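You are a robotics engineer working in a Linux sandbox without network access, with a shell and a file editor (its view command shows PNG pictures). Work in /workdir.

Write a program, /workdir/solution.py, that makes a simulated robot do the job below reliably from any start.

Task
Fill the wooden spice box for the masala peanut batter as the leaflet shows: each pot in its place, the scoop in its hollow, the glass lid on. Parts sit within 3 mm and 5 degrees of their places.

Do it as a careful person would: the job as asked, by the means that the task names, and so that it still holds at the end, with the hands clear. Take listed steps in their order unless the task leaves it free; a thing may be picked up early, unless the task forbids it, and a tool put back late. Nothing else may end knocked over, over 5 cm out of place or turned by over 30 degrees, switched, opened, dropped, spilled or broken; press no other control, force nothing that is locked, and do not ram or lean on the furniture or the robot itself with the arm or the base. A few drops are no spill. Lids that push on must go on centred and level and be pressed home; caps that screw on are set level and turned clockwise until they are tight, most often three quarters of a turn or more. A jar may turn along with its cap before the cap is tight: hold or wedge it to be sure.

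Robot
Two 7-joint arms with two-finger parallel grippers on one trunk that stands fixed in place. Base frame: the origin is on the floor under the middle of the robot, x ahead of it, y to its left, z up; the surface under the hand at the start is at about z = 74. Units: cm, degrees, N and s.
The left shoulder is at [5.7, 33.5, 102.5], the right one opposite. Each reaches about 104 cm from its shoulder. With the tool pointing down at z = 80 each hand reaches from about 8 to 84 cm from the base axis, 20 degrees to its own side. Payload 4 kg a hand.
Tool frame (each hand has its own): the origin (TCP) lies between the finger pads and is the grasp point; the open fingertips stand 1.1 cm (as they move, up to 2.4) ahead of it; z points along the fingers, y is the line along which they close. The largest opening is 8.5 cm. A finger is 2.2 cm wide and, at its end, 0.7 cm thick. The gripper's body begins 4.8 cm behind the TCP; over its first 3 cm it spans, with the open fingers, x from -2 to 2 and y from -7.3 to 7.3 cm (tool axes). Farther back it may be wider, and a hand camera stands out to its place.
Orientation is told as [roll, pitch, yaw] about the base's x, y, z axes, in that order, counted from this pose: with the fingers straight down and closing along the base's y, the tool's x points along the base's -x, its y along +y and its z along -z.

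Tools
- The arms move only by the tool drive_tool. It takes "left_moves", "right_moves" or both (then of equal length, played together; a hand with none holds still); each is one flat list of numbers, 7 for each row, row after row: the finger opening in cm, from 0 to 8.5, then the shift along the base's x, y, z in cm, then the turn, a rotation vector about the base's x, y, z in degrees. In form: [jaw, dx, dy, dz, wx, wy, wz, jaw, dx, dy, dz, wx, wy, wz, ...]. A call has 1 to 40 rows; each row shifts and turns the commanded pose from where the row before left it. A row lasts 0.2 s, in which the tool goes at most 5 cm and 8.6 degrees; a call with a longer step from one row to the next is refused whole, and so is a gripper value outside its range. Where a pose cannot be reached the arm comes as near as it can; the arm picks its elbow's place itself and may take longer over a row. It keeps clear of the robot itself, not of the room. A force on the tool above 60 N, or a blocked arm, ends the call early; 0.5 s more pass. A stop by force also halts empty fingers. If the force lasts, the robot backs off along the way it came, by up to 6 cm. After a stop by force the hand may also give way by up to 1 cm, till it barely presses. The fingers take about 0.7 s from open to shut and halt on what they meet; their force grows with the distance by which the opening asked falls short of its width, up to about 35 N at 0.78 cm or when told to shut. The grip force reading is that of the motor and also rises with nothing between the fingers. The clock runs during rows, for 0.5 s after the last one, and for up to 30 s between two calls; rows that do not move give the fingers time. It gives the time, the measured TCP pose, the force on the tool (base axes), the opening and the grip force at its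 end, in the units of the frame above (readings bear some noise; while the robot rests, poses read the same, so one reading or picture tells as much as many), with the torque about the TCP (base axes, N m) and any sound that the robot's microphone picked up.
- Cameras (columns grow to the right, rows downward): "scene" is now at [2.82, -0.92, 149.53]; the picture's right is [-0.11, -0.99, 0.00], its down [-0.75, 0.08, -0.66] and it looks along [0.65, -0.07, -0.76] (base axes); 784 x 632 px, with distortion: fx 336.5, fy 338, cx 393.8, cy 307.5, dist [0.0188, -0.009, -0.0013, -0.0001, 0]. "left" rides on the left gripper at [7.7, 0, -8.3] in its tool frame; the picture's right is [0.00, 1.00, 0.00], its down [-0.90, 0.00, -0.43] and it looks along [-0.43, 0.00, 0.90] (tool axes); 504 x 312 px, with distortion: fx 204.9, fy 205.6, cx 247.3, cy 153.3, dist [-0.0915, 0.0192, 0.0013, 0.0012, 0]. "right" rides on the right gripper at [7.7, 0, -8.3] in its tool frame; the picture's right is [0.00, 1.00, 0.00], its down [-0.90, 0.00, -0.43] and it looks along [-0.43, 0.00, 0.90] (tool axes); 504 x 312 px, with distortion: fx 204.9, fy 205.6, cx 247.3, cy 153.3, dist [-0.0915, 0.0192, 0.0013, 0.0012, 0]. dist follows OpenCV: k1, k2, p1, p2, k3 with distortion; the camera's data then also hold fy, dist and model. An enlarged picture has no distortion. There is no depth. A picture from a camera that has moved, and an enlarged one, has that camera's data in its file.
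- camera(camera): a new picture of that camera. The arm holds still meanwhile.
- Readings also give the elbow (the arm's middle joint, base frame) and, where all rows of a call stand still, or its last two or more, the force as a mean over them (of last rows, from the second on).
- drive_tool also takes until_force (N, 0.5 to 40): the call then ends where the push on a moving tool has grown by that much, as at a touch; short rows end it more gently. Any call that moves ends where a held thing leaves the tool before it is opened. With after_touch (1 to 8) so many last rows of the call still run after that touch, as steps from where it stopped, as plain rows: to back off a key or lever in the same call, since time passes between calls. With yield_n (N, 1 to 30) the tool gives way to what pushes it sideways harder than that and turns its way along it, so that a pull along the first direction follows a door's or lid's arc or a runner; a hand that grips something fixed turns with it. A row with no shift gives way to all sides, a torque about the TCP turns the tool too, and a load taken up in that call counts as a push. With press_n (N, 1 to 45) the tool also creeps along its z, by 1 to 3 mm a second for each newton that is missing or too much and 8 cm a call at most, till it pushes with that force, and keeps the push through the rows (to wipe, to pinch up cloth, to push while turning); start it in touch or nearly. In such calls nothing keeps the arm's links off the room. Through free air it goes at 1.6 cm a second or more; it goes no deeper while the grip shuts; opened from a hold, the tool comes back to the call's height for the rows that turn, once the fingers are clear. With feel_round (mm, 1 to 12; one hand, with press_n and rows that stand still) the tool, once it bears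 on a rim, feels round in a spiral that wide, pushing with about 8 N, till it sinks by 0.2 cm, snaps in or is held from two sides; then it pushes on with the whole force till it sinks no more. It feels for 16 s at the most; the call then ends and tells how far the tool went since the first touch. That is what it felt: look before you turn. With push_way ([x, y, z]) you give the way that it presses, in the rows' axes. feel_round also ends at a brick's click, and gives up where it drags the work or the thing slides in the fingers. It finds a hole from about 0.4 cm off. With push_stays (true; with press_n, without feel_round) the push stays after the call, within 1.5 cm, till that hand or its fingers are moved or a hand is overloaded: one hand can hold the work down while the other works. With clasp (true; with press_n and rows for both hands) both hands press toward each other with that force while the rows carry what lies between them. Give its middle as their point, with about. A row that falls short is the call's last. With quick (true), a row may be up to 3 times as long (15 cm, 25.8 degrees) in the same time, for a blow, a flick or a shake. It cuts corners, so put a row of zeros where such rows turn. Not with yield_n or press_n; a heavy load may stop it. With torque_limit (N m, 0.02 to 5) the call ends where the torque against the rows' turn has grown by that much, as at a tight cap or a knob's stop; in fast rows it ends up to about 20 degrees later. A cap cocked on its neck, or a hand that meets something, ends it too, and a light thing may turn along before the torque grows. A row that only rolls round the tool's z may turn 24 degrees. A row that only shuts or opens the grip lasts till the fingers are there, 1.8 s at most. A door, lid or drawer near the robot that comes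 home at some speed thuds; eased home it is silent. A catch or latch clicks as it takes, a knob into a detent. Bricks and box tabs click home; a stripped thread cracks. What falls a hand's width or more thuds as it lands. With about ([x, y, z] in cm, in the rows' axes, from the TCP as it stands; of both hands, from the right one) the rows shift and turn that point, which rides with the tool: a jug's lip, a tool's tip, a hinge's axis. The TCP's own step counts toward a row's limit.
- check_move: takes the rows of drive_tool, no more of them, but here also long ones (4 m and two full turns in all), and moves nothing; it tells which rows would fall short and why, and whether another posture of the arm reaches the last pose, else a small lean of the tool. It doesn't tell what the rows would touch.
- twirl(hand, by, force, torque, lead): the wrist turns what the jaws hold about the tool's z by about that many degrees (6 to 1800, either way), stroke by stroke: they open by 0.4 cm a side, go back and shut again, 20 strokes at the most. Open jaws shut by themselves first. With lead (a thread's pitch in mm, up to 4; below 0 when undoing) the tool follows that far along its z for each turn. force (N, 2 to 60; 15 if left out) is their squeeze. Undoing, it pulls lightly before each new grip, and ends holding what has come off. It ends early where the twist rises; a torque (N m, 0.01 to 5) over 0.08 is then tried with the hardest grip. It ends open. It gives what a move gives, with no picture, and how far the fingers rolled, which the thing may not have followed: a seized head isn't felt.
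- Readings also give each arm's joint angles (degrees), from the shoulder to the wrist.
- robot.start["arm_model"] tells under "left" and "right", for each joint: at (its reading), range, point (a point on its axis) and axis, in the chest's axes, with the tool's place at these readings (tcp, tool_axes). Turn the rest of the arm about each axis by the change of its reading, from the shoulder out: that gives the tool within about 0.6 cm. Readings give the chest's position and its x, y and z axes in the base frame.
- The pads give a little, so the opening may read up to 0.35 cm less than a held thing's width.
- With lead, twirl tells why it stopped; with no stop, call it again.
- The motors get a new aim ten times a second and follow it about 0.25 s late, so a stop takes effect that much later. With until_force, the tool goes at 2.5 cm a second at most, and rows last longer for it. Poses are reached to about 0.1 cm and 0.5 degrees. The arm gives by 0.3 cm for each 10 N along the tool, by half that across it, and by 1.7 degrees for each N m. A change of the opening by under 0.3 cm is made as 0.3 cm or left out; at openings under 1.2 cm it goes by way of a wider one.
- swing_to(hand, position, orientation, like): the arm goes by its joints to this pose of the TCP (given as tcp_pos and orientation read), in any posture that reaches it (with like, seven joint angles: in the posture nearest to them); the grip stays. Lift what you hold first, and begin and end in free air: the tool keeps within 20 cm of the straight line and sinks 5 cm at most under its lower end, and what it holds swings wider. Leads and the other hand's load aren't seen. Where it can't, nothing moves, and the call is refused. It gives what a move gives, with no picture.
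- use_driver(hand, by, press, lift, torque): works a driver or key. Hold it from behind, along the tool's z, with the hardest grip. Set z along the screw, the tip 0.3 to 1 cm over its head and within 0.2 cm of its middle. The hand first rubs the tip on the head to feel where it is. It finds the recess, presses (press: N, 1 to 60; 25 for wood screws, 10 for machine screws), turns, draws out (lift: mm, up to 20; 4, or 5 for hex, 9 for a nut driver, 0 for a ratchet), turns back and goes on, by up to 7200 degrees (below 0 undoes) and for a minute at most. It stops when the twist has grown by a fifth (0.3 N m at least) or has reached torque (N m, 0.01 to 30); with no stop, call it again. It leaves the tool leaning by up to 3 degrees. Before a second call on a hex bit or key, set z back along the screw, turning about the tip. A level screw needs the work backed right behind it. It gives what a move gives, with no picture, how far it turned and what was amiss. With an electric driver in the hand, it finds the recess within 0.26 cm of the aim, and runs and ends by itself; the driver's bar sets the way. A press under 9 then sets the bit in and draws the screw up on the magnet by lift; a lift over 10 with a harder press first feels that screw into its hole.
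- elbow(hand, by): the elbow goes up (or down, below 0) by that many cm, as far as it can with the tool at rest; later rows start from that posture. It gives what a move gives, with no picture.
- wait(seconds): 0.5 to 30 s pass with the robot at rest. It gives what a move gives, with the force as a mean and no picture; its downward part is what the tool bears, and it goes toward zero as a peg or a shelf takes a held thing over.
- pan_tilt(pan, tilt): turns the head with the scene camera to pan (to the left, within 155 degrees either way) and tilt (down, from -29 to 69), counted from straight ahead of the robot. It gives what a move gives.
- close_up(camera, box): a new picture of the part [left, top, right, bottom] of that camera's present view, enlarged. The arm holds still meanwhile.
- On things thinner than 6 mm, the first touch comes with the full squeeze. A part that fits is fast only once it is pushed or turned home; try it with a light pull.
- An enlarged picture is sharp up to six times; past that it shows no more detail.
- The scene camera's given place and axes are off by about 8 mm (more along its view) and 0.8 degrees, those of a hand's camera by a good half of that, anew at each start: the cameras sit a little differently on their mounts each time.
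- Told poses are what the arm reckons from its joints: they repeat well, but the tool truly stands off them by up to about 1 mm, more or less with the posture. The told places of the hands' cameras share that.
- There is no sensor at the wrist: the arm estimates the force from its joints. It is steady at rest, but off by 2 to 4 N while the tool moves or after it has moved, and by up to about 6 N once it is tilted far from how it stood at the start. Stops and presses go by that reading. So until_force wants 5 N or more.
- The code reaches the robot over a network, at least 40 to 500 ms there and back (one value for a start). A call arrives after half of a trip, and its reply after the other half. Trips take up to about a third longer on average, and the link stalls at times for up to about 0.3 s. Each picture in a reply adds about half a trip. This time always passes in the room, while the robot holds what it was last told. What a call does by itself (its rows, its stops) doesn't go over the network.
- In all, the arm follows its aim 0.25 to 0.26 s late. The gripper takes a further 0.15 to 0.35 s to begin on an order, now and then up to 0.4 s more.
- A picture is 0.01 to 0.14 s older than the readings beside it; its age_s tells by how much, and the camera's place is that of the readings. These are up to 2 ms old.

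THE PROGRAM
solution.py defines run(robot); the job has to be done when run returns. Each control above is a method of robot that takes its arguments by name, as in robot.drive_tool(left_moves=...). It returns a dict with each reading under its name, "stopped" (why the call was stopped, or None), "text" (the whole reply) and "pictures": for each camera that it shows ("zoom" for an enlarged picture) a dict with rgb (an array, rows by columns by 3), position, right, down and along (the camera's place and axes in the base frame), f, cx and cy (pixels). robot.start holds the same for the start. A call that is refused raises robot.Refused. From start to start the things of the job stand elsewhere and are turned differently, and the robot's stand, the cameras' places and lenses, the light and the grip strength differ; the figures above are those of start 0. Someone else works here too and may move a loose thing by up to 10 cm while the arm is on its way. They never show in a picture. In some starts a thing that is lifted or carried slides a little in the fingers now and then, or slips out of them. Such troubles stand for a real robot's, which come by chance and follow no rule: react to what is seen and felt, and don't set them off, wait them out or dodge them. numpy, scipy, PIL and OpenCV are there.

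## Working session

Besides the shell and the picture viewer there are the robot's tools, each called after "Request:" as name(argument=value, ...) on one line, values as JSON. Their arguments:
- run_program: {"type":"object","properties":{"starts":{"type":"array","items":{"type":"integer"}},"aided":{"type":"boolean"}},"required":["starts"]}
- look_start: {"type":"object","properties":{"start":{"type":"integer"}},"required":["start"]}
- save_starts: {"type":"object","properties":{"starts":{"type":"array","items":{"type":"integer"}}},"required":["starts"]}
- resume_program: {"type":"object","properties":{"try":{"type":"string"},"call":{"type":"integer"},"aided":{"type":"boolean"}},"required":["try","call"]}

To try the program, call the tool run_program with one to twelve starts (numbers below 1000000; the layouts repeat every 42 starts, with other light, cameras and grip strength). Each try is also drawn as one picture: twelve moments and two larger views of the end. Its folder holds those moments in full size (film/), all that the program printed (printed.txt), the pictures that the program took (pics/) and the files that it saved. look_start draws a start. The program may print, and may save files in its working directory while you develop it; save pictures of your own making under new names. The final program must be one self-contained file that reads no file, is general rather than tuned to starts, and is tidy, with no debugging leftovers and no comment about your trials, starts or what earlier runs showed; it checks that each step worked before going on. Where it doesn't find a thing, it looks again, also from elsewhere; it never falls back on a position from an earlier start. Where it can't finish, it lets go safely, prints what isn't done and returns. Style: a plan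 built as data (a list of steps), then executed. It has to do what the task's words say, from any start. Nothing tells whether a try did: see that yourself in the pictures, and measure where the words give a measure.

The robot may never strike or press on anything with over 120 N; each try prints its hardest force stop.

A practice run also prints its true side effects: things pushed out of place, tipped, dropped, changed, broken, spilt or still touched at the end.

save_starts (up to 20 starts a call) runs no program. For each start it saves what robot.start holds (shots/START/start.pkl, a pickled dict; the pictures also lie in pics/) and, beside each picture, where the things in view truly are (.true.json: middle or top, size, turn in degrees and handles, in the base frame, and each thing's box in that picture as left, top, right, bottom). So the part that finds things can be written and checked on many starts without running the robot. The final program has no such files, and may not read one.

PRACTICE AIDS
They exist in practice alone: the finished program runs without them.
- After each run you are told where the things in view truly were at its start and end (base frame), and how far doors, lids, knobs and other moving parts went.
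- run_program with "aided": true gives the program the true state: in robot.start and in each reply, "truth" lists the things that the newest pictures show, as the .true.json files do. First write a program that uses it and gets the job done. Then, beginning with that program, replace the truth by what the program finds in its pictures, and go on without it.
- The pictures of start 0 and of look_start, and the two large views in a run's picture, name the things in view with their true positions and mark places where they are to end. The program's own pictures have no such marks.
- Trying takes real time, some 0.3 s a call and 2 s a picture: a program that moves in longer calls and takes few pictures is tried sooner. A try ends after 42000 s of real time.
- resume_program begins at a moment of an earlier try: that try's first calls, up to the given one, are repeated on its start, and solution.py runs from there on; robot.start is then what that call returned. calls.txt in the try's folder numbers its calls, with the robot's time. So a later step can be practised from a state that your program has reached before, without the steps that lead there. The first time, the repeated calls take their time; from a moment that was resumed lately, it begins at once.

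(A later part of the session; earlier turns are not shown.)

```bash
cd /workdir/dev; ls -la . src; cat build.sh; cat src/10_head.py src/20_geom.py src/25_colour.py src/30_view.py
```

```text
.:
total 1372
drwxr-xr-x 4 agent agent    4096 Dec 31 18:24 .
drwxr-xr-x 7 agent agent    4096 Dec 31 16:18 ..
-rw-r--r-- 1 agent agent 1180346 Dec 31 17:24 C.pkl
-rw-r--r-- 1 agent agent     657 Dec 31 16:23 D.pkl
-rw-r--r-- 1 agent agent    2846 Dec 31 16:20 base.py
-rwxr-xr-x 1 agent agent     229 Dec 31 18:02 build.sh
-rw-r--r-- 1 agent agent    1104 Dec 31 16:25 c1.py
-rw-r--r-- 1 agent agent    2567 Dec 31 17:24 c2.py
-rw-r--r-- 1 agent agent    1421 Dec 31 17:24 c3.py
-rw-r--r-- 1 agent agent     135 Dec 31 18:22 ed.py
-rw-r--r-- 1 agent agent     647 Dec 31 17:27 f1.py
-rw-r--r-- 1 agent agent    1381 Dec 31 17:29 f2.py
-rw-r--r-- 1 agent agent     887 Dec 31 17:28 f3.py
-rw-r--r-- 1 agent agent    1439 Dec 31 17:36 f4.py
-rw-r--r-- 1 agent agent     697 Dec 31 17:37 f5.py
-rw-r--r-- 1 agent agent     542 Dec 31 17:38 f6.py
-rw-r--r-- 1 agent agent    2286 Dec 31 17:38 f7.py
-rw-r--r-- 1 agent agent   16184 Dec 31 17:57 g1.out
-rw-r--r-- 1 agent agent    1838 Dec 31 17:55 g1.py
-rw-r--r-- 1 agent agent    2007 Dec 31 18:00 g2.py
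-rw-r--r-- 1 agent agent    2482 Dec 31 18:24 h1.py
-rw-r--r-- 1 agent agent    2816 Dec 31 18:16 lib.py
-rw-r--r-- 1 agent agent     835 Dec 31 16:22 m1.py
-rw-r--r-- 1 agent agent    4540 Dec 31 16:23 m2.py
-rw-r--r-- 1 agent agent    2461 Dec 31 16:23 m3.py
-rw-r--r-- 1 agent agent     520 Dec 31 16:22 meas.py
-rw-r--r-- 1 agent agent     554 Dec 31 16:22 mont.py
-rw-r--r-- 1 agent agent   35027 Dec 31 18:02 old_aided_solution.py
-rw-r--r-- 1 agent agent      84 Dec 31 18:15 only_sweep.py
-rw-r--r-- 1 agent agent    6674 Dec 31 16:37 proto.py
-rw-r--r-- 1 agent agent     960 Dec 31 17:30 s1.py
-rw-r--r-- 1 agent agent     856 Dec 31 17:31 s2.py
-rw-r--r-- 1 agent agent    1605 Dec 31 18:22 s3.py
drwxr-xr-x 2 agent agent    4096 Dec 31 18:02 src
drwxr-xr-x 2 agent agent    4096 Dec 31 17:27 src_v1
-rw-r--r-- 1 agent agent     972 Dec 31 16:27 t1.py
-rw-r--r-- 1 agent agent     846 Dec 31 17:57 t2.py
-rw-r--r-- 1 agent agent     497 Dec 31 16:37 t3.py
-rw-r--r-- 1 agent agent    3514 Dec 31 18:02 tail.py
-rw-r--r-- 1 agent agent     415 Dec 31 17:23 v1.py
-rw-r--r-- 1 agent agent     345 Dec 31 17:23 v2.py
-rw-r--r-- 1 agent agent     579 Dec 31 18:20 v3.py

src:
total 88
drwxr-xr-x 2 agent agent  4096 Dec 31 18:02 .
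drwxr-xr-x 4 agent agent  4096 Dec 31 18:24 ..
-rw-r--r-- 1 agent agent  2008 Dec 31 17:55 10_head.py
-rw-r--r-- 1 agent agent  5502 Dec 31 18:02 20_geom.py
-rw-r--r-- 1 agent agent  2517 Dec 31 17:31 25_colour.py
-rw-r--r-- 1 agent agent  3127 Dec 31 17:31 30_view.py
-rw-r--r-- 1 agent agent  5830 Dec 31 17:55 40_models.py
-rw-r--r-- 1 agent agent  4909 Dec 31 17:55 45_fit.py
-rw-r--r-- 1 agent agent  6382 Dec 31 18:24 50_find.py
-rw-r--r-- 1 agent agent  9734 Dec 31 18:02 60_arm.py
-rw-r--r-- 1 agent agent  3775 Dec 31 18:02 70_grasp.py
-rw-r--r-- 1 agent agent 17538 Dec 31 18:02 80_job.py
#!/bin/bash
cd /workdir/dev
if [ "$1" = final ]; then cat src/*.py > ../solution.py; else cat src/*.py tail.py $1 > ../solution.py; fi
python -c "import ast;ast.parse(open('/workdir/solution.py').read())" && wc -l ../solution.py
"""Fill the spice box as its leaflet shows: nine pots row by row, the scoop, the lid.

The scene camera finds the things roughly. The hand cameras, calibrated on the box, then
measure each part before it is taken, in the hand before it is set down, and in its place.
Units are cm, degrees and N; a pose is a 4 x 4 matrix in the robot's base frame.
"""
import itertools
from collections import namedtuple
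from functools import partial

import cv2
import numpy as np
from scipy.ndimage import gaussian_filter1d, maximum_filter1d
from scipy.optimize import least_squares
from scipy.spatial.transform import Rotation

# ---------------------------------------------------------------- the plan

# stage is the leaflet's step; a cell is (row, column) with 1 = far or left, -1 = near or right.
Step = namedtuple("Step", "stage kind name cell")
PLAN = [
    Step(2, "pot", "red", (1, 1)),
    Step(2, "pot", "white", (1, 0)),
    Step(2, "pot", "green", (1, -1)),
    Step(3, "pot", "blue", (0, 1)),
    Step(3, "pot", "yellow", (0, 0)),
    Step(3, "pot", "black", (0, -1)),
    Step(4, "pot", "pink", (-1, 1)),
    Step(4, "pot", "purple", (-1, 0)),
    Step(4, "pot", "orange", (-1, -1)),
    Step(5, "scoop", "scoop", None),
    Step(6, "lid", "lid", None),
]

# ---------------------------------------------------------------- the parts' sizes

# Every part's frame has its origin in the middle of its underside, with z up.
TABLE_Z = 74.0
TRAY_FLOOR = 0.8
# Box: x points from the scoop's hollow to the far row.
BOX_HALF, BOX_TOP = (12.3, 10.5), 3.2
BLOCK_HALF, LEDGE = (11.6, 9.8), 2.0
CELL_MIDDLE, CELL_PITCH, CELL_HALF, CELL_FLOOR = 1.8, 6.8, 2.5, 0.6
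HOLLOW_MIDDLE, HOLLOW_HALF, HOLLOW_FLOOR = -9.6, (1.43, 5.63), 2.6
POT_HALF, POT_HEIGHT, POT_ROUND = 2.4, 5.0, 0.2
# Scoop: x points from the bowl to the handle's end.
SCOOP_HALF, SCOOP_HEIGHT, BOWL_AT, BOWL_RADIUS = 5.25, 1.58, -4.02, 1.23
# Lid: x runs along its long side, as on the box.
LID_RIM, LID_WALL, KNOB_TOP, KNOB_RADIUS = 4.3, 0.55, 6.5, 1.2

# ---------------------------------------------------------------- geometry

Block = namedtuple("Block", "pose half")
CORNERS = np.array(list(itertools.product((-1.0, 1.0), repeat=3)))
FINGERS_DOWN = np.diag([1.0, -1.0, -1.0])


def frame(origin=(0, 0, 0), axes=np.eye(3)):
    pose = np.eye(4)
    pose[:3, :3], pose[:3, 3] = axes, origin
    return pose


def upright(x=0.0, y=0.0, z=0.0, yaw=0.0):
    return frame((x, y, z), Rotation.from_euler("z", yaw, degrees=True).as_matrix())


def nudge(six):
    """The small motion that a shift and a rotation vector describe."""
    return frame(six[:3], Rotation.from_rotvec(six[3:], degrees=True).as_matrix())


def apply(pose, points):
    return np.asarray(points, float) @ pose[:3, :3].T + pose[:3, 3]


def inverse(pose):
    return np.linalg.inv(pose)


def raised(pose, by):
    return upright(z=by) @ pose


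def yaw_of(pose):
    return np.degrees(np.arctan2(pose[1, 0], pose[0, 0]))


def lean_of(pose):
    return np.degrees(np.arccos(np.clip(pose[2, 2], -1, 1)))


def turn_between(one, other):
    return np.degrees(Rotation.from_matrix(one[:3, :3].T @ other[:3, :3]).magnitude())


def levelled(pose):
    return upright(*pose[:3, 3], yaw_of(pose))


def wrap(angle, period=360.0):
    return (angle + period / 2) % period - period / 2


def unit(vectors):
    return vectors / (np.linalg.norm(vectors, axis=-1, keepdims=True) + 1e-12)


def apart(one, other):
    return np.linalg.norm(one[:3, 3] - other[:3, 3])


def grid(xs, ys, step, z):
    """Points on a level rectangle, as rows by columns by 3."""
    x, y = np.meshgrid(np.arange(xs[0], xs[1] + step / 2, step), np.arange(ys[0], ys[1] + step / 2, step))
    return np.stack([x, y, np.full(x.shape, z)], -1)


def tool_axes(heading, tilt, roll=0.0):
    """Fingers down and leaning by tilt toward heading, with the camera on that side."""
    return Rotation.from_euler("ZYX", [heading, -tilt, roll], degrees=True).as_matrix() @ FINGERS_DOWN


def tool_angles(pose):
    heading, pitch, roll = Rotation.from_matrix(pose[:3, :3] @ FINGERS_DOWN).as_euler("ZYX", degrees=True)
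    return np.array([heading, -pitch, roll])


def block(pose, low, high):
    low, high = np.array(low, float), np.array(high, float)
    return Block(pose @ frame((low + high) / 2), np.abs(high - low) / 2)


def hidden(eye, points, blocks, margin=0.0):
    """Which points the blocks hide from the eye."""
    covered = np.zeros(len(points), bool)
    for pose, half in blocks:
        start = (eye - pose[:3, 3]) @ pose[:3, :3]
        way = (points - eye) @ pose[:3, :3]
        way = np.where(np.abs(way) < 1e-9, 1e-9, way)
        one, other = (-half - margin - start) / way, (half + margin - start) / way
        enter, leave = np.minimum(one, other).max(1), np.maximum(one, other).min(1)
        covered |= (enter < leave) & (enter < 1) & (leave > 0)
    return covered


def gap(points, blocks):
    """The least distance from the points to the blocks; below zero inside one."""
    least = 99.0
    for pose, half in blocks:
        out = np.abs((points - pose[:3, 3]) @ pose[:3, :3]) - half
        least = min(least, (np.linalg.norm(np.maximum(out, 0), axis=1) + np.minimum(out.max(1), 0)).min())
    return least


def fingertip(jaw):
    """How far the fingertips stand ahead of the TCP: their linkage swings on an arc."""
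    return np.sqrt(5.75 ** 2 - (jaw / 2 - 0.55) ** 2) - 3.3


def gripper_blocks(tool, jaw):
    tip, side = fingertip(jaw), jaw / 2
    blocks = [block(tool, (-4, -4.5, -16), (4, 4.5, -6.6))]
    for s in (-1, 1):
        blocks += [block(tool, (-1.1, s * side, tip - 3.75), (1.1, s * (side + 0.75), tip)),
                   block(tool, (-0.8, s * side, tip - 4.2), (0.8, s * (side + 1.4), tip - 1.5)),
                   block(tool, (-1.6, s * side, -6), (1.6, s * (side + 3.05), tip - 4.1)),
                   block(tool, (-2, 0, -7.8), (2, s * max(side + 3.05, 6.5), -6))]
    return blocks


def gripper_points(jaw):
    """Points on the gripper's outline, in the tool frame."""
    lattice = np.array(list(itertools.product((-1, -0.5, 0, 0.5, 1), (-1, 0, 1), (-1, -0.5, 0, 0.5, 1))))
    return np.vstack([apply(pose, lattice * half) for pose, half in gripper_blocks(np.eye(4), jaw)])


def part_blocks(name, pose):
    if name == "box":
        return [block(pose, (-BOX_HALF[0], -BOX_HALF[1], 0), (*BOX_HALF, BOX_TOP))]
    if name == "scoop":
        return [block(pose, (-SCOOP_HALF, -BOWL_RADIUS, 0), (BOWL_AT + BOWL_RADIUS, BOWL_RADIUS, SCOOP_HEIGHT)),
                block(pose, (BOWL_AT, -0.7, 0), (SCOOP_HALF, 0.7, SCOOP_HEIGHT))]
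    if name == "lid":
        x, y = BOX_HALF
        return [block(pose, (-KNOB_RADIUS, -KNOB_RADIUS, LID_RIM), (KNOB_RADIUS, KNOB_RADIUS, KNOB_TOP))] + [
            wall for s in (-1, 1) for wall in (block(pose, (s * x, -y, 0), (s * (x - LID_WALL), y, LID_RIM)),
                                               block(pose, (-x, s * y, 0), (x, s * (y - LID_WALL), LID_RIM)))]
    return [block(pose, (-POT_HALF, -POT_HALF, 0), (POT_HALF, POT_HALF, POT_HEIGHT))]


def blocks_of(parts, but=None):
    return [one for name, pose in parts.items() if name != but for one in part_blocks(name, pose)]


def seat(step):
    """Where a step's part belongs, in the box's frame."""
    if step.kind == "pot":
        return upright(CELL_MIDDLE + step.cell[0] * CELL_PITCH, step.cell[1] * CELL_PITCH, CELL_FLOOR)
    if step.kind == "scoop":
        return upright(HOLLOW_MIDDLE, 0, HOLLOW_FLOOR, -90)
    return upright(z=LEDGE)


# ---------------------------------------------------------------- colours

# Pictures are balanced so that the table has this colour.
TABLE_RGB = np.array([112.0, 130.0, 125.0])
# Hue, saturation, their spreads on the colour disc, then brightness and its spread as a log.
TONES = {
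    "table": (163, 0.15, 0.035, 0.05, 0.48, 0.4),
    "tray": (36, 0.41, 0.025, 0.06, 0.60, 0.4),
    "wood": (24, 0.55, 0.03, 0.08, 0.42, 0.55),
    "brass": (44, 0.56, 0.03, 0.06, 0.70, 0.4),
    "scoop": (9, 0.58, 0.035, 0.08, 0.34, 0.4),
    "red": (3, 0.77, 0.04, 0.08, 0.52, 0.4),
    "white": (40, 0.06, 0.035, 0.07, 0.72, 0.3),
    "green": (122, 0.52, 0.12, 0.13, 0.38, 0.5),
    "blue": (223, 0.60, 0.07, 0.17, 0.45, 0.5),
    "yellow": (46, 0.83, 0.05, 0.10, 0.68, 0.45),
    "black": (30, 0.08, 0.05, 0.13, 0.18, 0.35),
    "pink": (342, 0.40, 0.06, 0.07, 0.64, 0.45),
    "purple": (277, 0.50, 0.09, 0.14, 0.38, 0.5),
    "orange": (23, 0.83, 0.04, 0.08, 0.66, 0.35),
}


def tone_tables():
    """For each tone, how likely each of 64 x 64 x 64 colours is to be that one."""
    levels = (np.arange(64, dtype=np.float32) + 0.5) / 64
    cube = np.stack(np.meshgrid(levels, levels, levels, indexing="ij"), -1).reshape(1, -1, 3)
    hue, saturation, value = cv2.cvtColor(cube, cv2.COLOR_RGB2HSV)[0].T
    grain = (0.004 / value) ** 2
    odds = {}
    for name, (its_hue, its_saturation, across, along, its_value, spread) in TONES.items():
        turn = np.radians(hue - its_hue)
        across, along = across ** 2 + grain, along ** 2 + grain
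        far = ((saturation * np.sin(turn)) ** 2 / across + (saturation * np.cos(turn) - its_saturation) ** 2 / along
               + (np.log(value / its_value) / spread) ** 2)
        odds[name] = np.exp(-0.5 * far) / np.sqrt(across * along) / spread
    total = sum(odds.values()) + 0.3
    return {name: (share / total).astype(np.float32).reshape(64, 64, 64) for name, share in odds.items()}


TONE_TABLES = tone_tables()


def likeness(colours, tone):
    index = (colours * 64 / np.maximum(colours.max(-1, keepdims=True) + 1, 256)).astype(int)
    return TONE_TABLES[tone][index[..., 0], index[..., 1], index[..., 2]]


def exposure(rgb):
    """How much brighter than usual the table is in a balanced picture."""
    colours = cv2.resize(rgb, None, fx=0.125, fy=0.125, interpolation=cv2.INTER_AREA) / TABLE_RGB
    table = (np.ptp(colours, axis=2) < 0.07 * colours.mean(2)) & (colours.mean(2) > 0.45)
    return np.median(colours[table]) if table.mean() > 0.05 else 1.0


# ---------------------------------------------------------------- pictures

class View:
    """A picture with its camera. mount corrects the told pose, gain the colours; cover blocks the sight."""

    def __init__(self, picture, mount=np.eye(4), gain=1.0, cover=()):
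        axes = np.stack([picture["right"], picture["down"], picture["along"]], 1)
        self.told = frame(picture["position"], axes)
        self.pose = self.told @ mount
        self.focal = np.array([picture["f"], picture.get("fy", picture["f"])])
        self.centre = np.array([picture["cx"], picture["cy"]]) - 0.5
        self.dist = np.array(picture.get("dist", np.zeros(5)), float)
        self.rgb = (picture["rgb"] * gain).astype(np.float32)
        self.rgb /= exposure(self.rgb)
        self.size = np.array(self.rgb.shape[1::-1])
        self.cover = list(cover)
        self.tones = {}

    @property
    def eye(self):
        return self.pose[:3, 3]

    def project(self, points, pose=None):
        pose = self.pose if pose is None else pose
        local = (np.asarray(points, float) - pose[:3, 3]) @ pose[:3, :3]
        depth = np.maximum(local[..., 2], 0.5)
        x, y = local[..., 0] / depth, local[..., 1] / depth
        k1, k2, p1, p2, _ = self.dist
        r2 = np.minimum(x * x + y * y, 4.0)
        radial = 1 + k1 * r2 + k2 * r2 * r2
        bent = np.stack([x * radial + 2 * p1 * x * y + p2 * (r2 + 2 * x * x),
                         y * radial + p1 * (r2 + 2 * y * y) + 2 * p2 * x * y], -1)
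        return bent * self.focal + self.centre

    def scale(self, points):
        """Pixels per cm at the points."""
        return self.focal[0] / np.maximum((points - self.eye) @ self.pose[:3, 2], 0.5)

    def inside(self, pixels, margin=1.0):
        return ((pixels >= margin) & (pixels <= self.size - 1 - margin)).all(-1)

    def sees(self, points, blocks=()):
        return (self.inside(self.project(points)) & ~hidden(self.eye, points, self.cover, -0.15)
                & ~hidden(self.eye, points, blocks, 0.1))

    def tone(self, name):
        """How much each pixel looks like that tone."""
        if name not in self.tones:
            self.tones[name] = cv2.GaussianBlur(likeness(self.rgb, name), (0, 0), 0.8)
        return self.tones[name]

    def sample(self, pixels, image=None):
        image = self.rgb if image is None else image
        flat = pixels.reshape(-1, pixels.shape[-2], 2).astype(np.float32)
        values = cv2.remap(image, flat, None, cv2.INTER_LINEAR, borderMode=cv2.BORDER_REPLICATE)
        return values.reshape(pixels.shape[:-1] + image.shape[2:])


def white_balance(picture):
    """The gain that gives the table in this picture its usual colour."""
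    view = View(picture)
    pixels = view.project(grid((48, 100), (-70, 70), 0.7, TABLE_Z))
    colours = view.sample(pixels[view.inside(pixels)][None], picture["rgb"])[0] + 1.0
    red, blue = np.log(colours[:, [0, 2]] / colours[:, [1]]).T
    table = (red < -0.02) & (red > -0.4) & (blue > -0.2) & (blue < 0.12) & (colours[:, 1] > 70)
    return TABLE_RGB / np.median(colours[table], 0) if table.sum() > 100 else np.ones(3)
```

```bash
cd /workdir/dev; cat src/40_models.py src/45_fit.py src/50_find.py
```

```text
# ---------------------------------------------------------------- the parts' outlines

# An outline is a function of the eye's place that gives short straight pieces, all in the part's
# frame: their ends, the way out of the surface they bound, and that surface's tone or "rim".
Edges = namedtuple("Edges", "ends out sort")
# A convex body: the hull of the points, rounded off by the radius.
Body = namedtuple("Body", "points radius tone")


def pieces(start, end, out, sort, length=1.0, trim=0.15):
    span = np.linalg.norm(end - start)
    trim = min(trim / span, 0.1)
    cuts = np.linspace(trim, 1 - trim, max(1, round(span / length)) + 1)[:, None] * (end - start) + start
    return [(ends, out, sort) for ends in zip(cuts, cuts[1:])]


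def rectangle(middle, half, z, way, sort, length):
    """The four sides of a level rectangle; way is 1 if they face outward and -1 if inward."""
    listed = []
    for sx, sy in ((1, 0), (0, 1), (-1, 0), (0, -1)):
        centre = np.array([middle[0] + sx * half[0], middle[1] + sy * half[1], z])
        along = np.array([-sy * half[0], sx * half[1], 0])
        listed += pieces(centre - along, centre + along, way * np.array([sx, sy, 0.0]), sort, length, 0.25)
    return listed


def edges_of(listed):
    return Edges(*(np.array(column) for column in zip(*listed)))


def some(edges, keep):
    return Edges(*(column[keep] for column in edges))


def joined(*several):
    return Edges(*(np.concatenate(columns) for columns in zip(*several)))


def silhouette(bodies, eye, length=1.0):
    """The outline that several convex bodies have together."""
    def flat(points):
        return (100 * (points[..., :2] - eye[:2]) / np.maximum(eye[2] - points[..., 2:], 0.5)).astype(np.float32)

    rings = [body.points[cv2.convexHull(flat(body.points), returnPoints=False)[:, 0]] for body in bodies]
    listed = []
    for body, ring in zip(bodies, rings):
        others = [flat(other) for other in rings if other is not ring]
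        for start, end in zip(ring, np.roll(ring, -1, 0)):
            out = unit(np.cross(end - start, start - eye))
            out *= np.sign(out @ (start - body.points.mean(0)))
            span, seen = np.linalg.norm(end - start), np.linalg.norm(np.cross(end - start, unit(start - eye)))
            if seen < 0.3:
                continue
            for piece in pieces(start + body.radius * out, end + body.radius * out, out, body.tone,
                                length * span / seen):
                beside = flat(np.mean(piece[0], 0)).tolist()
                if all(cv2.pointPolygonTest(other, beside, False) < 0 for other in others):
                    listed.append(piece)
    return edges_of(listed)


def cuboid(half, low, high, radius, tone):
    return Body(CORNERS * (np.array([*half, (high - low) / 2]) - radius) + (0, 0, (low + high) / 2), radius, tone)


def cone(x, foot, top, low, high, radius, tone):
    turns = np.radians(np.arange(0, 360, 22.5))
    return Body(np.array([(x + (outer - radius) * np.cos(turn), (outer - radius) * np.sin(turn), z) for turn in turns
                          for outer, z in ((foot, low + radius), (top, high - radius))]), radius, tone)


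BOX_RIMS = edges_of(rectangle((HOLLOW_MIDDLE, 0), HOLLOW_HALF, BOX_TOP, -1, "rim", 2.0) + [
    piece for row, column in itertools.product((-1, 0, 1), repeat=2) for piece in rectangle(
        (CELL_MIDDLE + row * CELL_PITCH, column * CELL_PITCH), (CELL_HALF, CELL_HALF), BOX_TOP, -1, "rim", 2.5)])
BOX_BODY = Body(np.vstack([cuboid(BOX_HALF, 0, LEDGE, 0, "wood").points,
                           cuboid(BLOCK_HALF, LEDGE, BOX_TOP, 0, "wood").points]), 0.0, "wood")
SCOOP_BODIES = [cone(BOWL_AT, 0.85, BOWL_RADIUS, 0, SCOOP_HEIGHT, 0.1, "scoop"),
                Body(np.array([(x, side * half, z) for x, half in ((-3.2, 0.1), (SCOOP_HALF - 0.35, 0.32))
                               for side in (-1, 1) for z in (0.35, SCOOP_HEIGHT - 0.35)]), 0.35, "scoop")]
KNOB_BODY = cone(0, KNOB_RADIUS, KNOB_RADIUS, KNOB_TOP - 1.2, KNOB_TOP, 0.25, "brass")
LID_FOOT = edges_of(rectangle((0, 0), np.array(BOX_HALF) - LID_WALL, 0.0, -1, "wood", 2.5))


def box_outline(eye):
    return joined(BOX_RIMS, silhouette([BOX_BODY], eye, 3.0))


def lid_outline(eye):
    """Its outer edges, its knob, and through the glass the lower edges of the far walls."""
    middle = LID_FOOT.ends.mean(1)
    through = middle + (eye - middle) * LID_RIM / eye[2]
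    open_to_view = (np.abs(through[:, :2]) < np.array(BOX_HALF) - LID_WALL - 0.3).all(1)
    return joined(silhouette([cuboid(BOX_HALF, 0, LID_RIM, 0, "wood")], eye, 2.5), some(LID_FOOT, open_to_view),
                  silhouette([KNOB_BODY], eye))


def scoop_outline(eye):
    return silhouette(SCOOP_BODIES, eye)


def pot_outline(colour, eye):
    """Its silhouette, less the sides that are seen so flat that they mirror their surroundings."""
    edges = silhouette([cuboid((POT_HALF, POT_HALF), 0, POT_HEIGHT, POT_ROUND, colour)], eye, 0.8)
    middle = edges.ends.mean(1)
    facing = unit(eye - middle)[:, :2] * np.sign(middle[:, :2])
    on_side = np.abs(middle[:, :2]) > POT_HALF - POT_ROUND - 0.05
    return some(edges, ~(on_side & (facing > 0) & (facing < 0.2)).any(1))


def outline_of(name):
    return {"box": box_outline, "lid": lid_outline, "scoop": scoop_outline}.get(name, partial(pot_outline, name))


def assembly(parts):
    """The outline of several parts, given by name with their poses in one frame."""
    def outline(eye):
        found = []
        for name, pose in parts.items():
            ends, out, sort = outline_of(name)(apply(inverse(pose), eye))
            edges = Edges(apply(pose, ends), out @ pose[:3, :3].T, sort)
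            found.append(some(edges, ~hidden(eye, edges.ends.mean(1), blocks_of(parts, but=name), 0.1)))
        return joined(*found)
    return outline


# ---------------------------------------------------------------- fitting an outline to edges

Matches = namedtuple("Matches", "view points pixels normals scale tried")
Fit = namedtuple("Fit", "pose mount support count")
# How far a part's three shifts and three turns may be off.
FLAT = (3, 3, 0.002, 0.002, 0.002, 20)
LEVEL = (3, 3, 0.6, 0.002, 0.002, 20)
LOOSE = (1, 1, 1, 5, 5, 10)


def slope(profiles):
    """The change across an edge, along the second axis of the sampled profiles."""
    return gaussian_filter1d(profiles, 3, axis=1, order=1) * 7.5


def edge_strength(colours, sort):
    """How much each place on the profiles looks like an edge of that sort; 1 is the least that counts."""
    light = (colours + 20) ** 1.3
    change = slope(light) / (1.3 * light.mean(1, keepdims=True))
    if sort == "rim":
        return -change[..., 0] / 0.05 * ((colours[..., 0] > 1.08 * colours[..., 1]).all(1))[:, None]
    shade = change.mean(2)
    contrast = np.hypot(np.linalg.norm(change - shade[..., None], axis=2), 0.4 * shade)
    alike = likeness(colours, sort)
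    most = maximum_filter1d(alike, 9, axis=1)
    inner, outer = np.roll(most, 4, 1), np.roll(most, -11, 1)
    return contrast / 0.03 * np.clip(gaussian_filter1d(inner - outer, 1, axis=1) * 2, 0, 1)


def match_edges(view, pose, outline, reach, blocks=()):
    """Look across each visible piece of the outline for its edge in the picture."""
    edges = outline(apply(inverse(pose), view.eye))
    ends = apply(pose, edges.ends)
    middle = ends.mean(1)
    keep = view.sees(ends[:, 0], blocks) & view.sees(ends[:, 1], blocks) & view.sees(middle, blocks)
    if not keep.any():
        return Matches(view, *(np.zeros((0, n)) for n in (3, 2, 2)), np.zeros(0), 0)
    edges, ends, middle = some(edges, keep), ends[keep], middle[keep]
    pixels, centre, scale = view.project(ends), view.project(middle), view.scale(middle)
    normal = unit(pixels[:, 1] - pixels[:, 0])[:, ::-1] * (1, -1)
    outward = view.project(middle + 0.1 * edges.out @ pose[:3, :3].T) - centre
    normal *= np.where((normal * outward).sum(1) < 0, -1, 1)[:, None]
    step = max(0.8 / np.median(scale), reach / 10, 0.03) / 3
    count = int(np.ceil(reach / step)) + 14
    offsets = np.arange(-count, count + 1) * step
    line = pixels[:, :1] + np.linspace(0, 1, 10)[:, None] * (pixels[:, 1:] - pixels[:, :1])
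    across = (offsets * scale[:, None])[..., None] * normal[:, None]
    colours = view.sample(line[:, :, None] + across[:, None]).mean(1)
    strength = np.zeros(colours.shape[:2])
    for sort in set(edges.sort):
        strength[edges.sort == sort] = edge_strength(colours[edges.sort == sort], sort)
    peak = (strength[:, 1:-1] > strength[:, :-2]) & (strength[:, 1:-1] >= strength[:, 2:]) & (strength[:, 1:-1] > 1)
    near = np.exp(-0.5 * (offsets[1:-1] / reach) ** 2) * (np.abs(offsets[1:-1]) <= reach)
    merit = np.log1p(np.abs(strength[:, 1:-1])) * peak * near
    rows, best = np.arange(len(merit)), merit.argmax(1) + 1
    before, at, after = (strength[rows, best + k] for k in (-1, 0, 1))
    shift = offsets[best] + step * np.clip(0.5 * (after - before) / (2 * at - before - after + 1e-9), -0.5, 0.5)
    found = merit.max(1) > 0
    return Matches(view, edges.ends.mean(1)[found], (centre + (shift * scale)[:, None] * normal)[found],
                   normal[found], scale[found], len(found))


def misfit(matches, pose, camera=None):
    seen = matches.view.project(apply(pose, matches.points), camera)
    return ((seen - matches.pixels) * matches.normals).sum(1) / matches.scale


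def fit(views, outline, pose, freedom=FLAT, reaches=(0.5, 0.25, 0.12), blocks=(), mount_freedom=()):
    """Move the pose, and if it is free the camera on its mount, until the outline lies on the edges.

    support is the share of the visible outline that has an edge within 0.6 mm or a pixel.
    """
    spread = np.array([*freedom, *mount_freedom], float)
    cameras = [view.pose for view in views]
    x = np.zeros(len(spread))

    def unpack(x):
        return pose @ nudge(x[:6] * spread[:6]), nudge(x[6:] * spread[6:]) if mount_freedom else np.eye(4)

    def errors(x):
        moved, mount = unpack(x)
        return np.concatenate([misfit(m, moved, camera @ mount) for m, camera in zip(matches, cameras)])

    def residuals(x):
        error = errors(x) / (reach / 3)
        return np.concatenate([np.sign(error) * np.sqrt(np.log1p(error ** 2)), x])

    for reach in reaches:
        matches = [match_edges(view, unpack(x)[0], outline, reach, blocks) for view in views]
        x = least_squares(residuals, x, method="lm", max_nfev=200).x
        for view, camera in zip(views, cameras):
            view.pose = camera @ unpack(x)[1]
    close = np.abs(errors(x)) < np.maximum(0.06, 1 / np.concatenate([m.scale for m in matches]))
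    return Fit(*unpack(x), close.sum() / max(1, sum(m.tried for m in matches)), int(close.sum()))


# ---------------------------------------------------------------- finding a part

# The patch of colour that gives a part away: its tone, its height over the part's foot and its width.
# Then how far the part's middle may lie from that patch, groups of turns to try, and the merit that proves it.
Clue = namedtuple("Clue", "tone height width span yaws proof")
CLUES = {
    "box": Clue("wood", BOX_TOP, 19, 6.3, np.arange(-45, 315, 3.0).reshape(4, -1), 1.1),
    "lid": Clue("brass", KNOB_TOP - 0.5, 2, 2.0, np.arange(-45, 135, 3.0).reshape(2, -1), 0.6),
    "scoop": Clue("scoop", 0.7, 5, 5.0, np.arange(0, 360, 6.0).reshape(2, -1), 1.15),
    "pot": Clue(None, 3.0, 5, 3.5, np.arange(0, 90, 7.5).reshape(1, -1), 1.15),
}
TABLE_X, TABLE_Y = (47, 89), (-85, 85)
# merit adds up how well the colours and how well the edges agree, each from 0 to 1.
Sighting = namedtuple("Sighting", "pose merit")


def kind_of(name):
    return name if name in CLUES else "pot"


def patches(view, name, area, z, count=3):
    """Where in the area the picture has most of the part's colour."""
    clue = CLUES[kind_of(name)]
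    low, high = np.transpose(area)
    spots = grid(*np.transpose([low - clue.width / 2, high + clue.width / 2]), 0.5, z + clue.height)
    alike = view.sample(view.project(spots), view.tone(clue.tone or name))
    alike *= view.sees(spots.reshape(-1, 3)).reshape(alike.shape)
    share = cv2.blur(alike, (2 * clue.width + 1,) * 2, borderType=cv2.BORDER_CONSTANT)
    share *= ((spots[..., :2] >= low) & (spots[..., :2] <= high)).all(2)
    least = max(0.06, 0.25 * share.max()) if name != "box" else max(0.2, 0.75 * share.max())
    for _ in range(count):
        best = np.unravel_index(share.argmax(), share.shape)
        if share[best] < least:
            return
        yield np.array([*spots[best][:2], z])
        share[np.linalg.norm(spots - spots[best], axis=2) < max(5, clue.width)] = 0


def parting(view, edges, pose, shifts):
    """For each shift of the pose, how many of the edges part their own colour from the others."""
    total = np.zeros(len(shifts))
    for sort in sorted(set(edges.sort)):
        ends, out, _ = some(edges, edges.sort == sort)
        # The leaflet is white too, but it is wide.
        offsets = (-0.25, 0.4, 1.5, 3.0, 4.5) if sort == "white" else (-0.25, 0.4)
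        inner, *outer = (view.project(apply(pose, ends.mean(1) + by * out) + shifts[:, None]) for by in offsets)
        if sort == "rim":
            bright, dark = (view.sample(pixels)[..., 0] + 20 for pixels in (inner, outer[0]))
            parted = np.tanh(3 * np.log(bright / dark)) * view.sample(inner, view.tone("wood"))
        else:
            parted = view.sample(inner, view.tone(sort)) - np.max([view.sample(p, view.tone(sort)) for p in outer], 0)
        total += (parted * (view.inside(inner) & view.inside(outer[0]))).sum(1)
    return total


def match_colours(view, outline, centre, span, yaws, step):
    """The pose near the centre at which the outline best parts the colours."""
    shifts = grid((-span, span), (-span, span), step, 0.0).reshape(-1, 3)
    scores = []
    for yaw in yaws:
        edges = outline(apply(inverse(upright(*centre, yaw)), view.eye))
        scores.append(parting(view, edges, upright(*centre, yaw), shifts) / len(edges.sort))
    turn, shift = np.unravel_index(np.argmax(scores), np.shape(scores))
    return upright(*(centre + shifts[shift]), yaws[turn])


def search(view, name, outline, area, z):
    """Poses in the area at which the part may stand."""
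    clue = CLUES[kind_of(name)]
    for centre, yaws in itertools.product(patches(view, name, area, z), clue.yaws):
        rough = match_colours(view, outline, centre, clue.span, yaws, 0.45)
        yield match_colours(view, outline, rough[:3, 3], 0.45,
                            yaw_of(rough) + np.linspace(-1, 1, 7) * (yaws[1] - yaws[0]), 0.15)


def floor_under(view, name, pose, blocks):
    """The height of the table or of a tray's floor, if the colours round the part's foot show one of them."""
    half = (SCOOP_HALF, 1.0) if name == "scoop" else (POT_HALF, POT_HALF)
    ring = apply(pose, edges_of(rectangle((0, 0), np.add(half, 0.5), 0.0, 1, "", 0.7)).ends.mean(1))
    pixels = view.project(ring[view.sees(ring, [*blocks, *part_blocks(name, pose)])])
    if len(pixels) < 4:
        return None
    table, tray, wood = (view.sample(pixels[None], view.tone(tone)).mean() for tone in ("table", "tray", "wood"))
    return None if abs(table - tray) < max(0.2, wood) else TABLE_Z + TRAY_FLOOR * (tray > table)


def sighting(view, name, outline, guess, blocks=(), freedom=LEVEL):
    """Measure the part, starting from the guess."""
    reaches = (0.4, 0.25, 0.12)
    found = fit([view], outline, guess, freedom, reaches, blocks)
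    floor = floor_under(view, name, found.pose, blocks) if freedom is LEVEL and name not in ("box", "lid") else None
    if floor is not None and abs(floor - found.pose[2, 3]) < 2.0:
        ray = apply(found.pose, (0, 0, CLUES[kind_of(name)].height)) - view.eye
        found = fit([view], outline, frame(ray * (floor - found.pose[2, 3]) / ray[2]) @ found.pose, FLAT, reaches, blocks)
    edges = outline(apply(inverse(found.pose), view.eye))
    seen = view.sees(apply(found.pose, edges.ends.mean(1) + 0.2 * edges.out), blocks)
    colours = parting(view, some(edges, seen), found.pose, np.zeros((1, 3)))[0] / max(seen.sum(), len(seen) / 2)
    within_reach = TABLE_X[0] < found.pose[0, 3] < TABLE_X[1]
    return Sighting(found.pose, within_reach * (colours + found.support * min(1, found.count / 10)))


def proven(name, sightings):
    """The pose of the best sighting, if that is good enough."""
    best = max(sightings, key=lambda one: one.merit, default=None)
    return best.pose if best and best.merit >= CLUES[kind_of(name)].proof else None


def locate(view, name, outline, last, span, heights, blocks):
    """Measure a part that stands within span of where it was, at the first of the heights that fits."""
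    area = np.clip(last[:2, 3:] + (-span, span), *np.transpose([TABLE_X, TABLE_Y])[:, :, None])
    for z in heights:
        guesses = [upright(*last[:2, 3], z, yaw_of(last)), *search(view, name, outline, area, z)]
        pose = proven(name, [sighting(view, name, outline, guess, blocks) for guess in guesses])
        if pose is not None:
            return levelled(pose)
    return None
```

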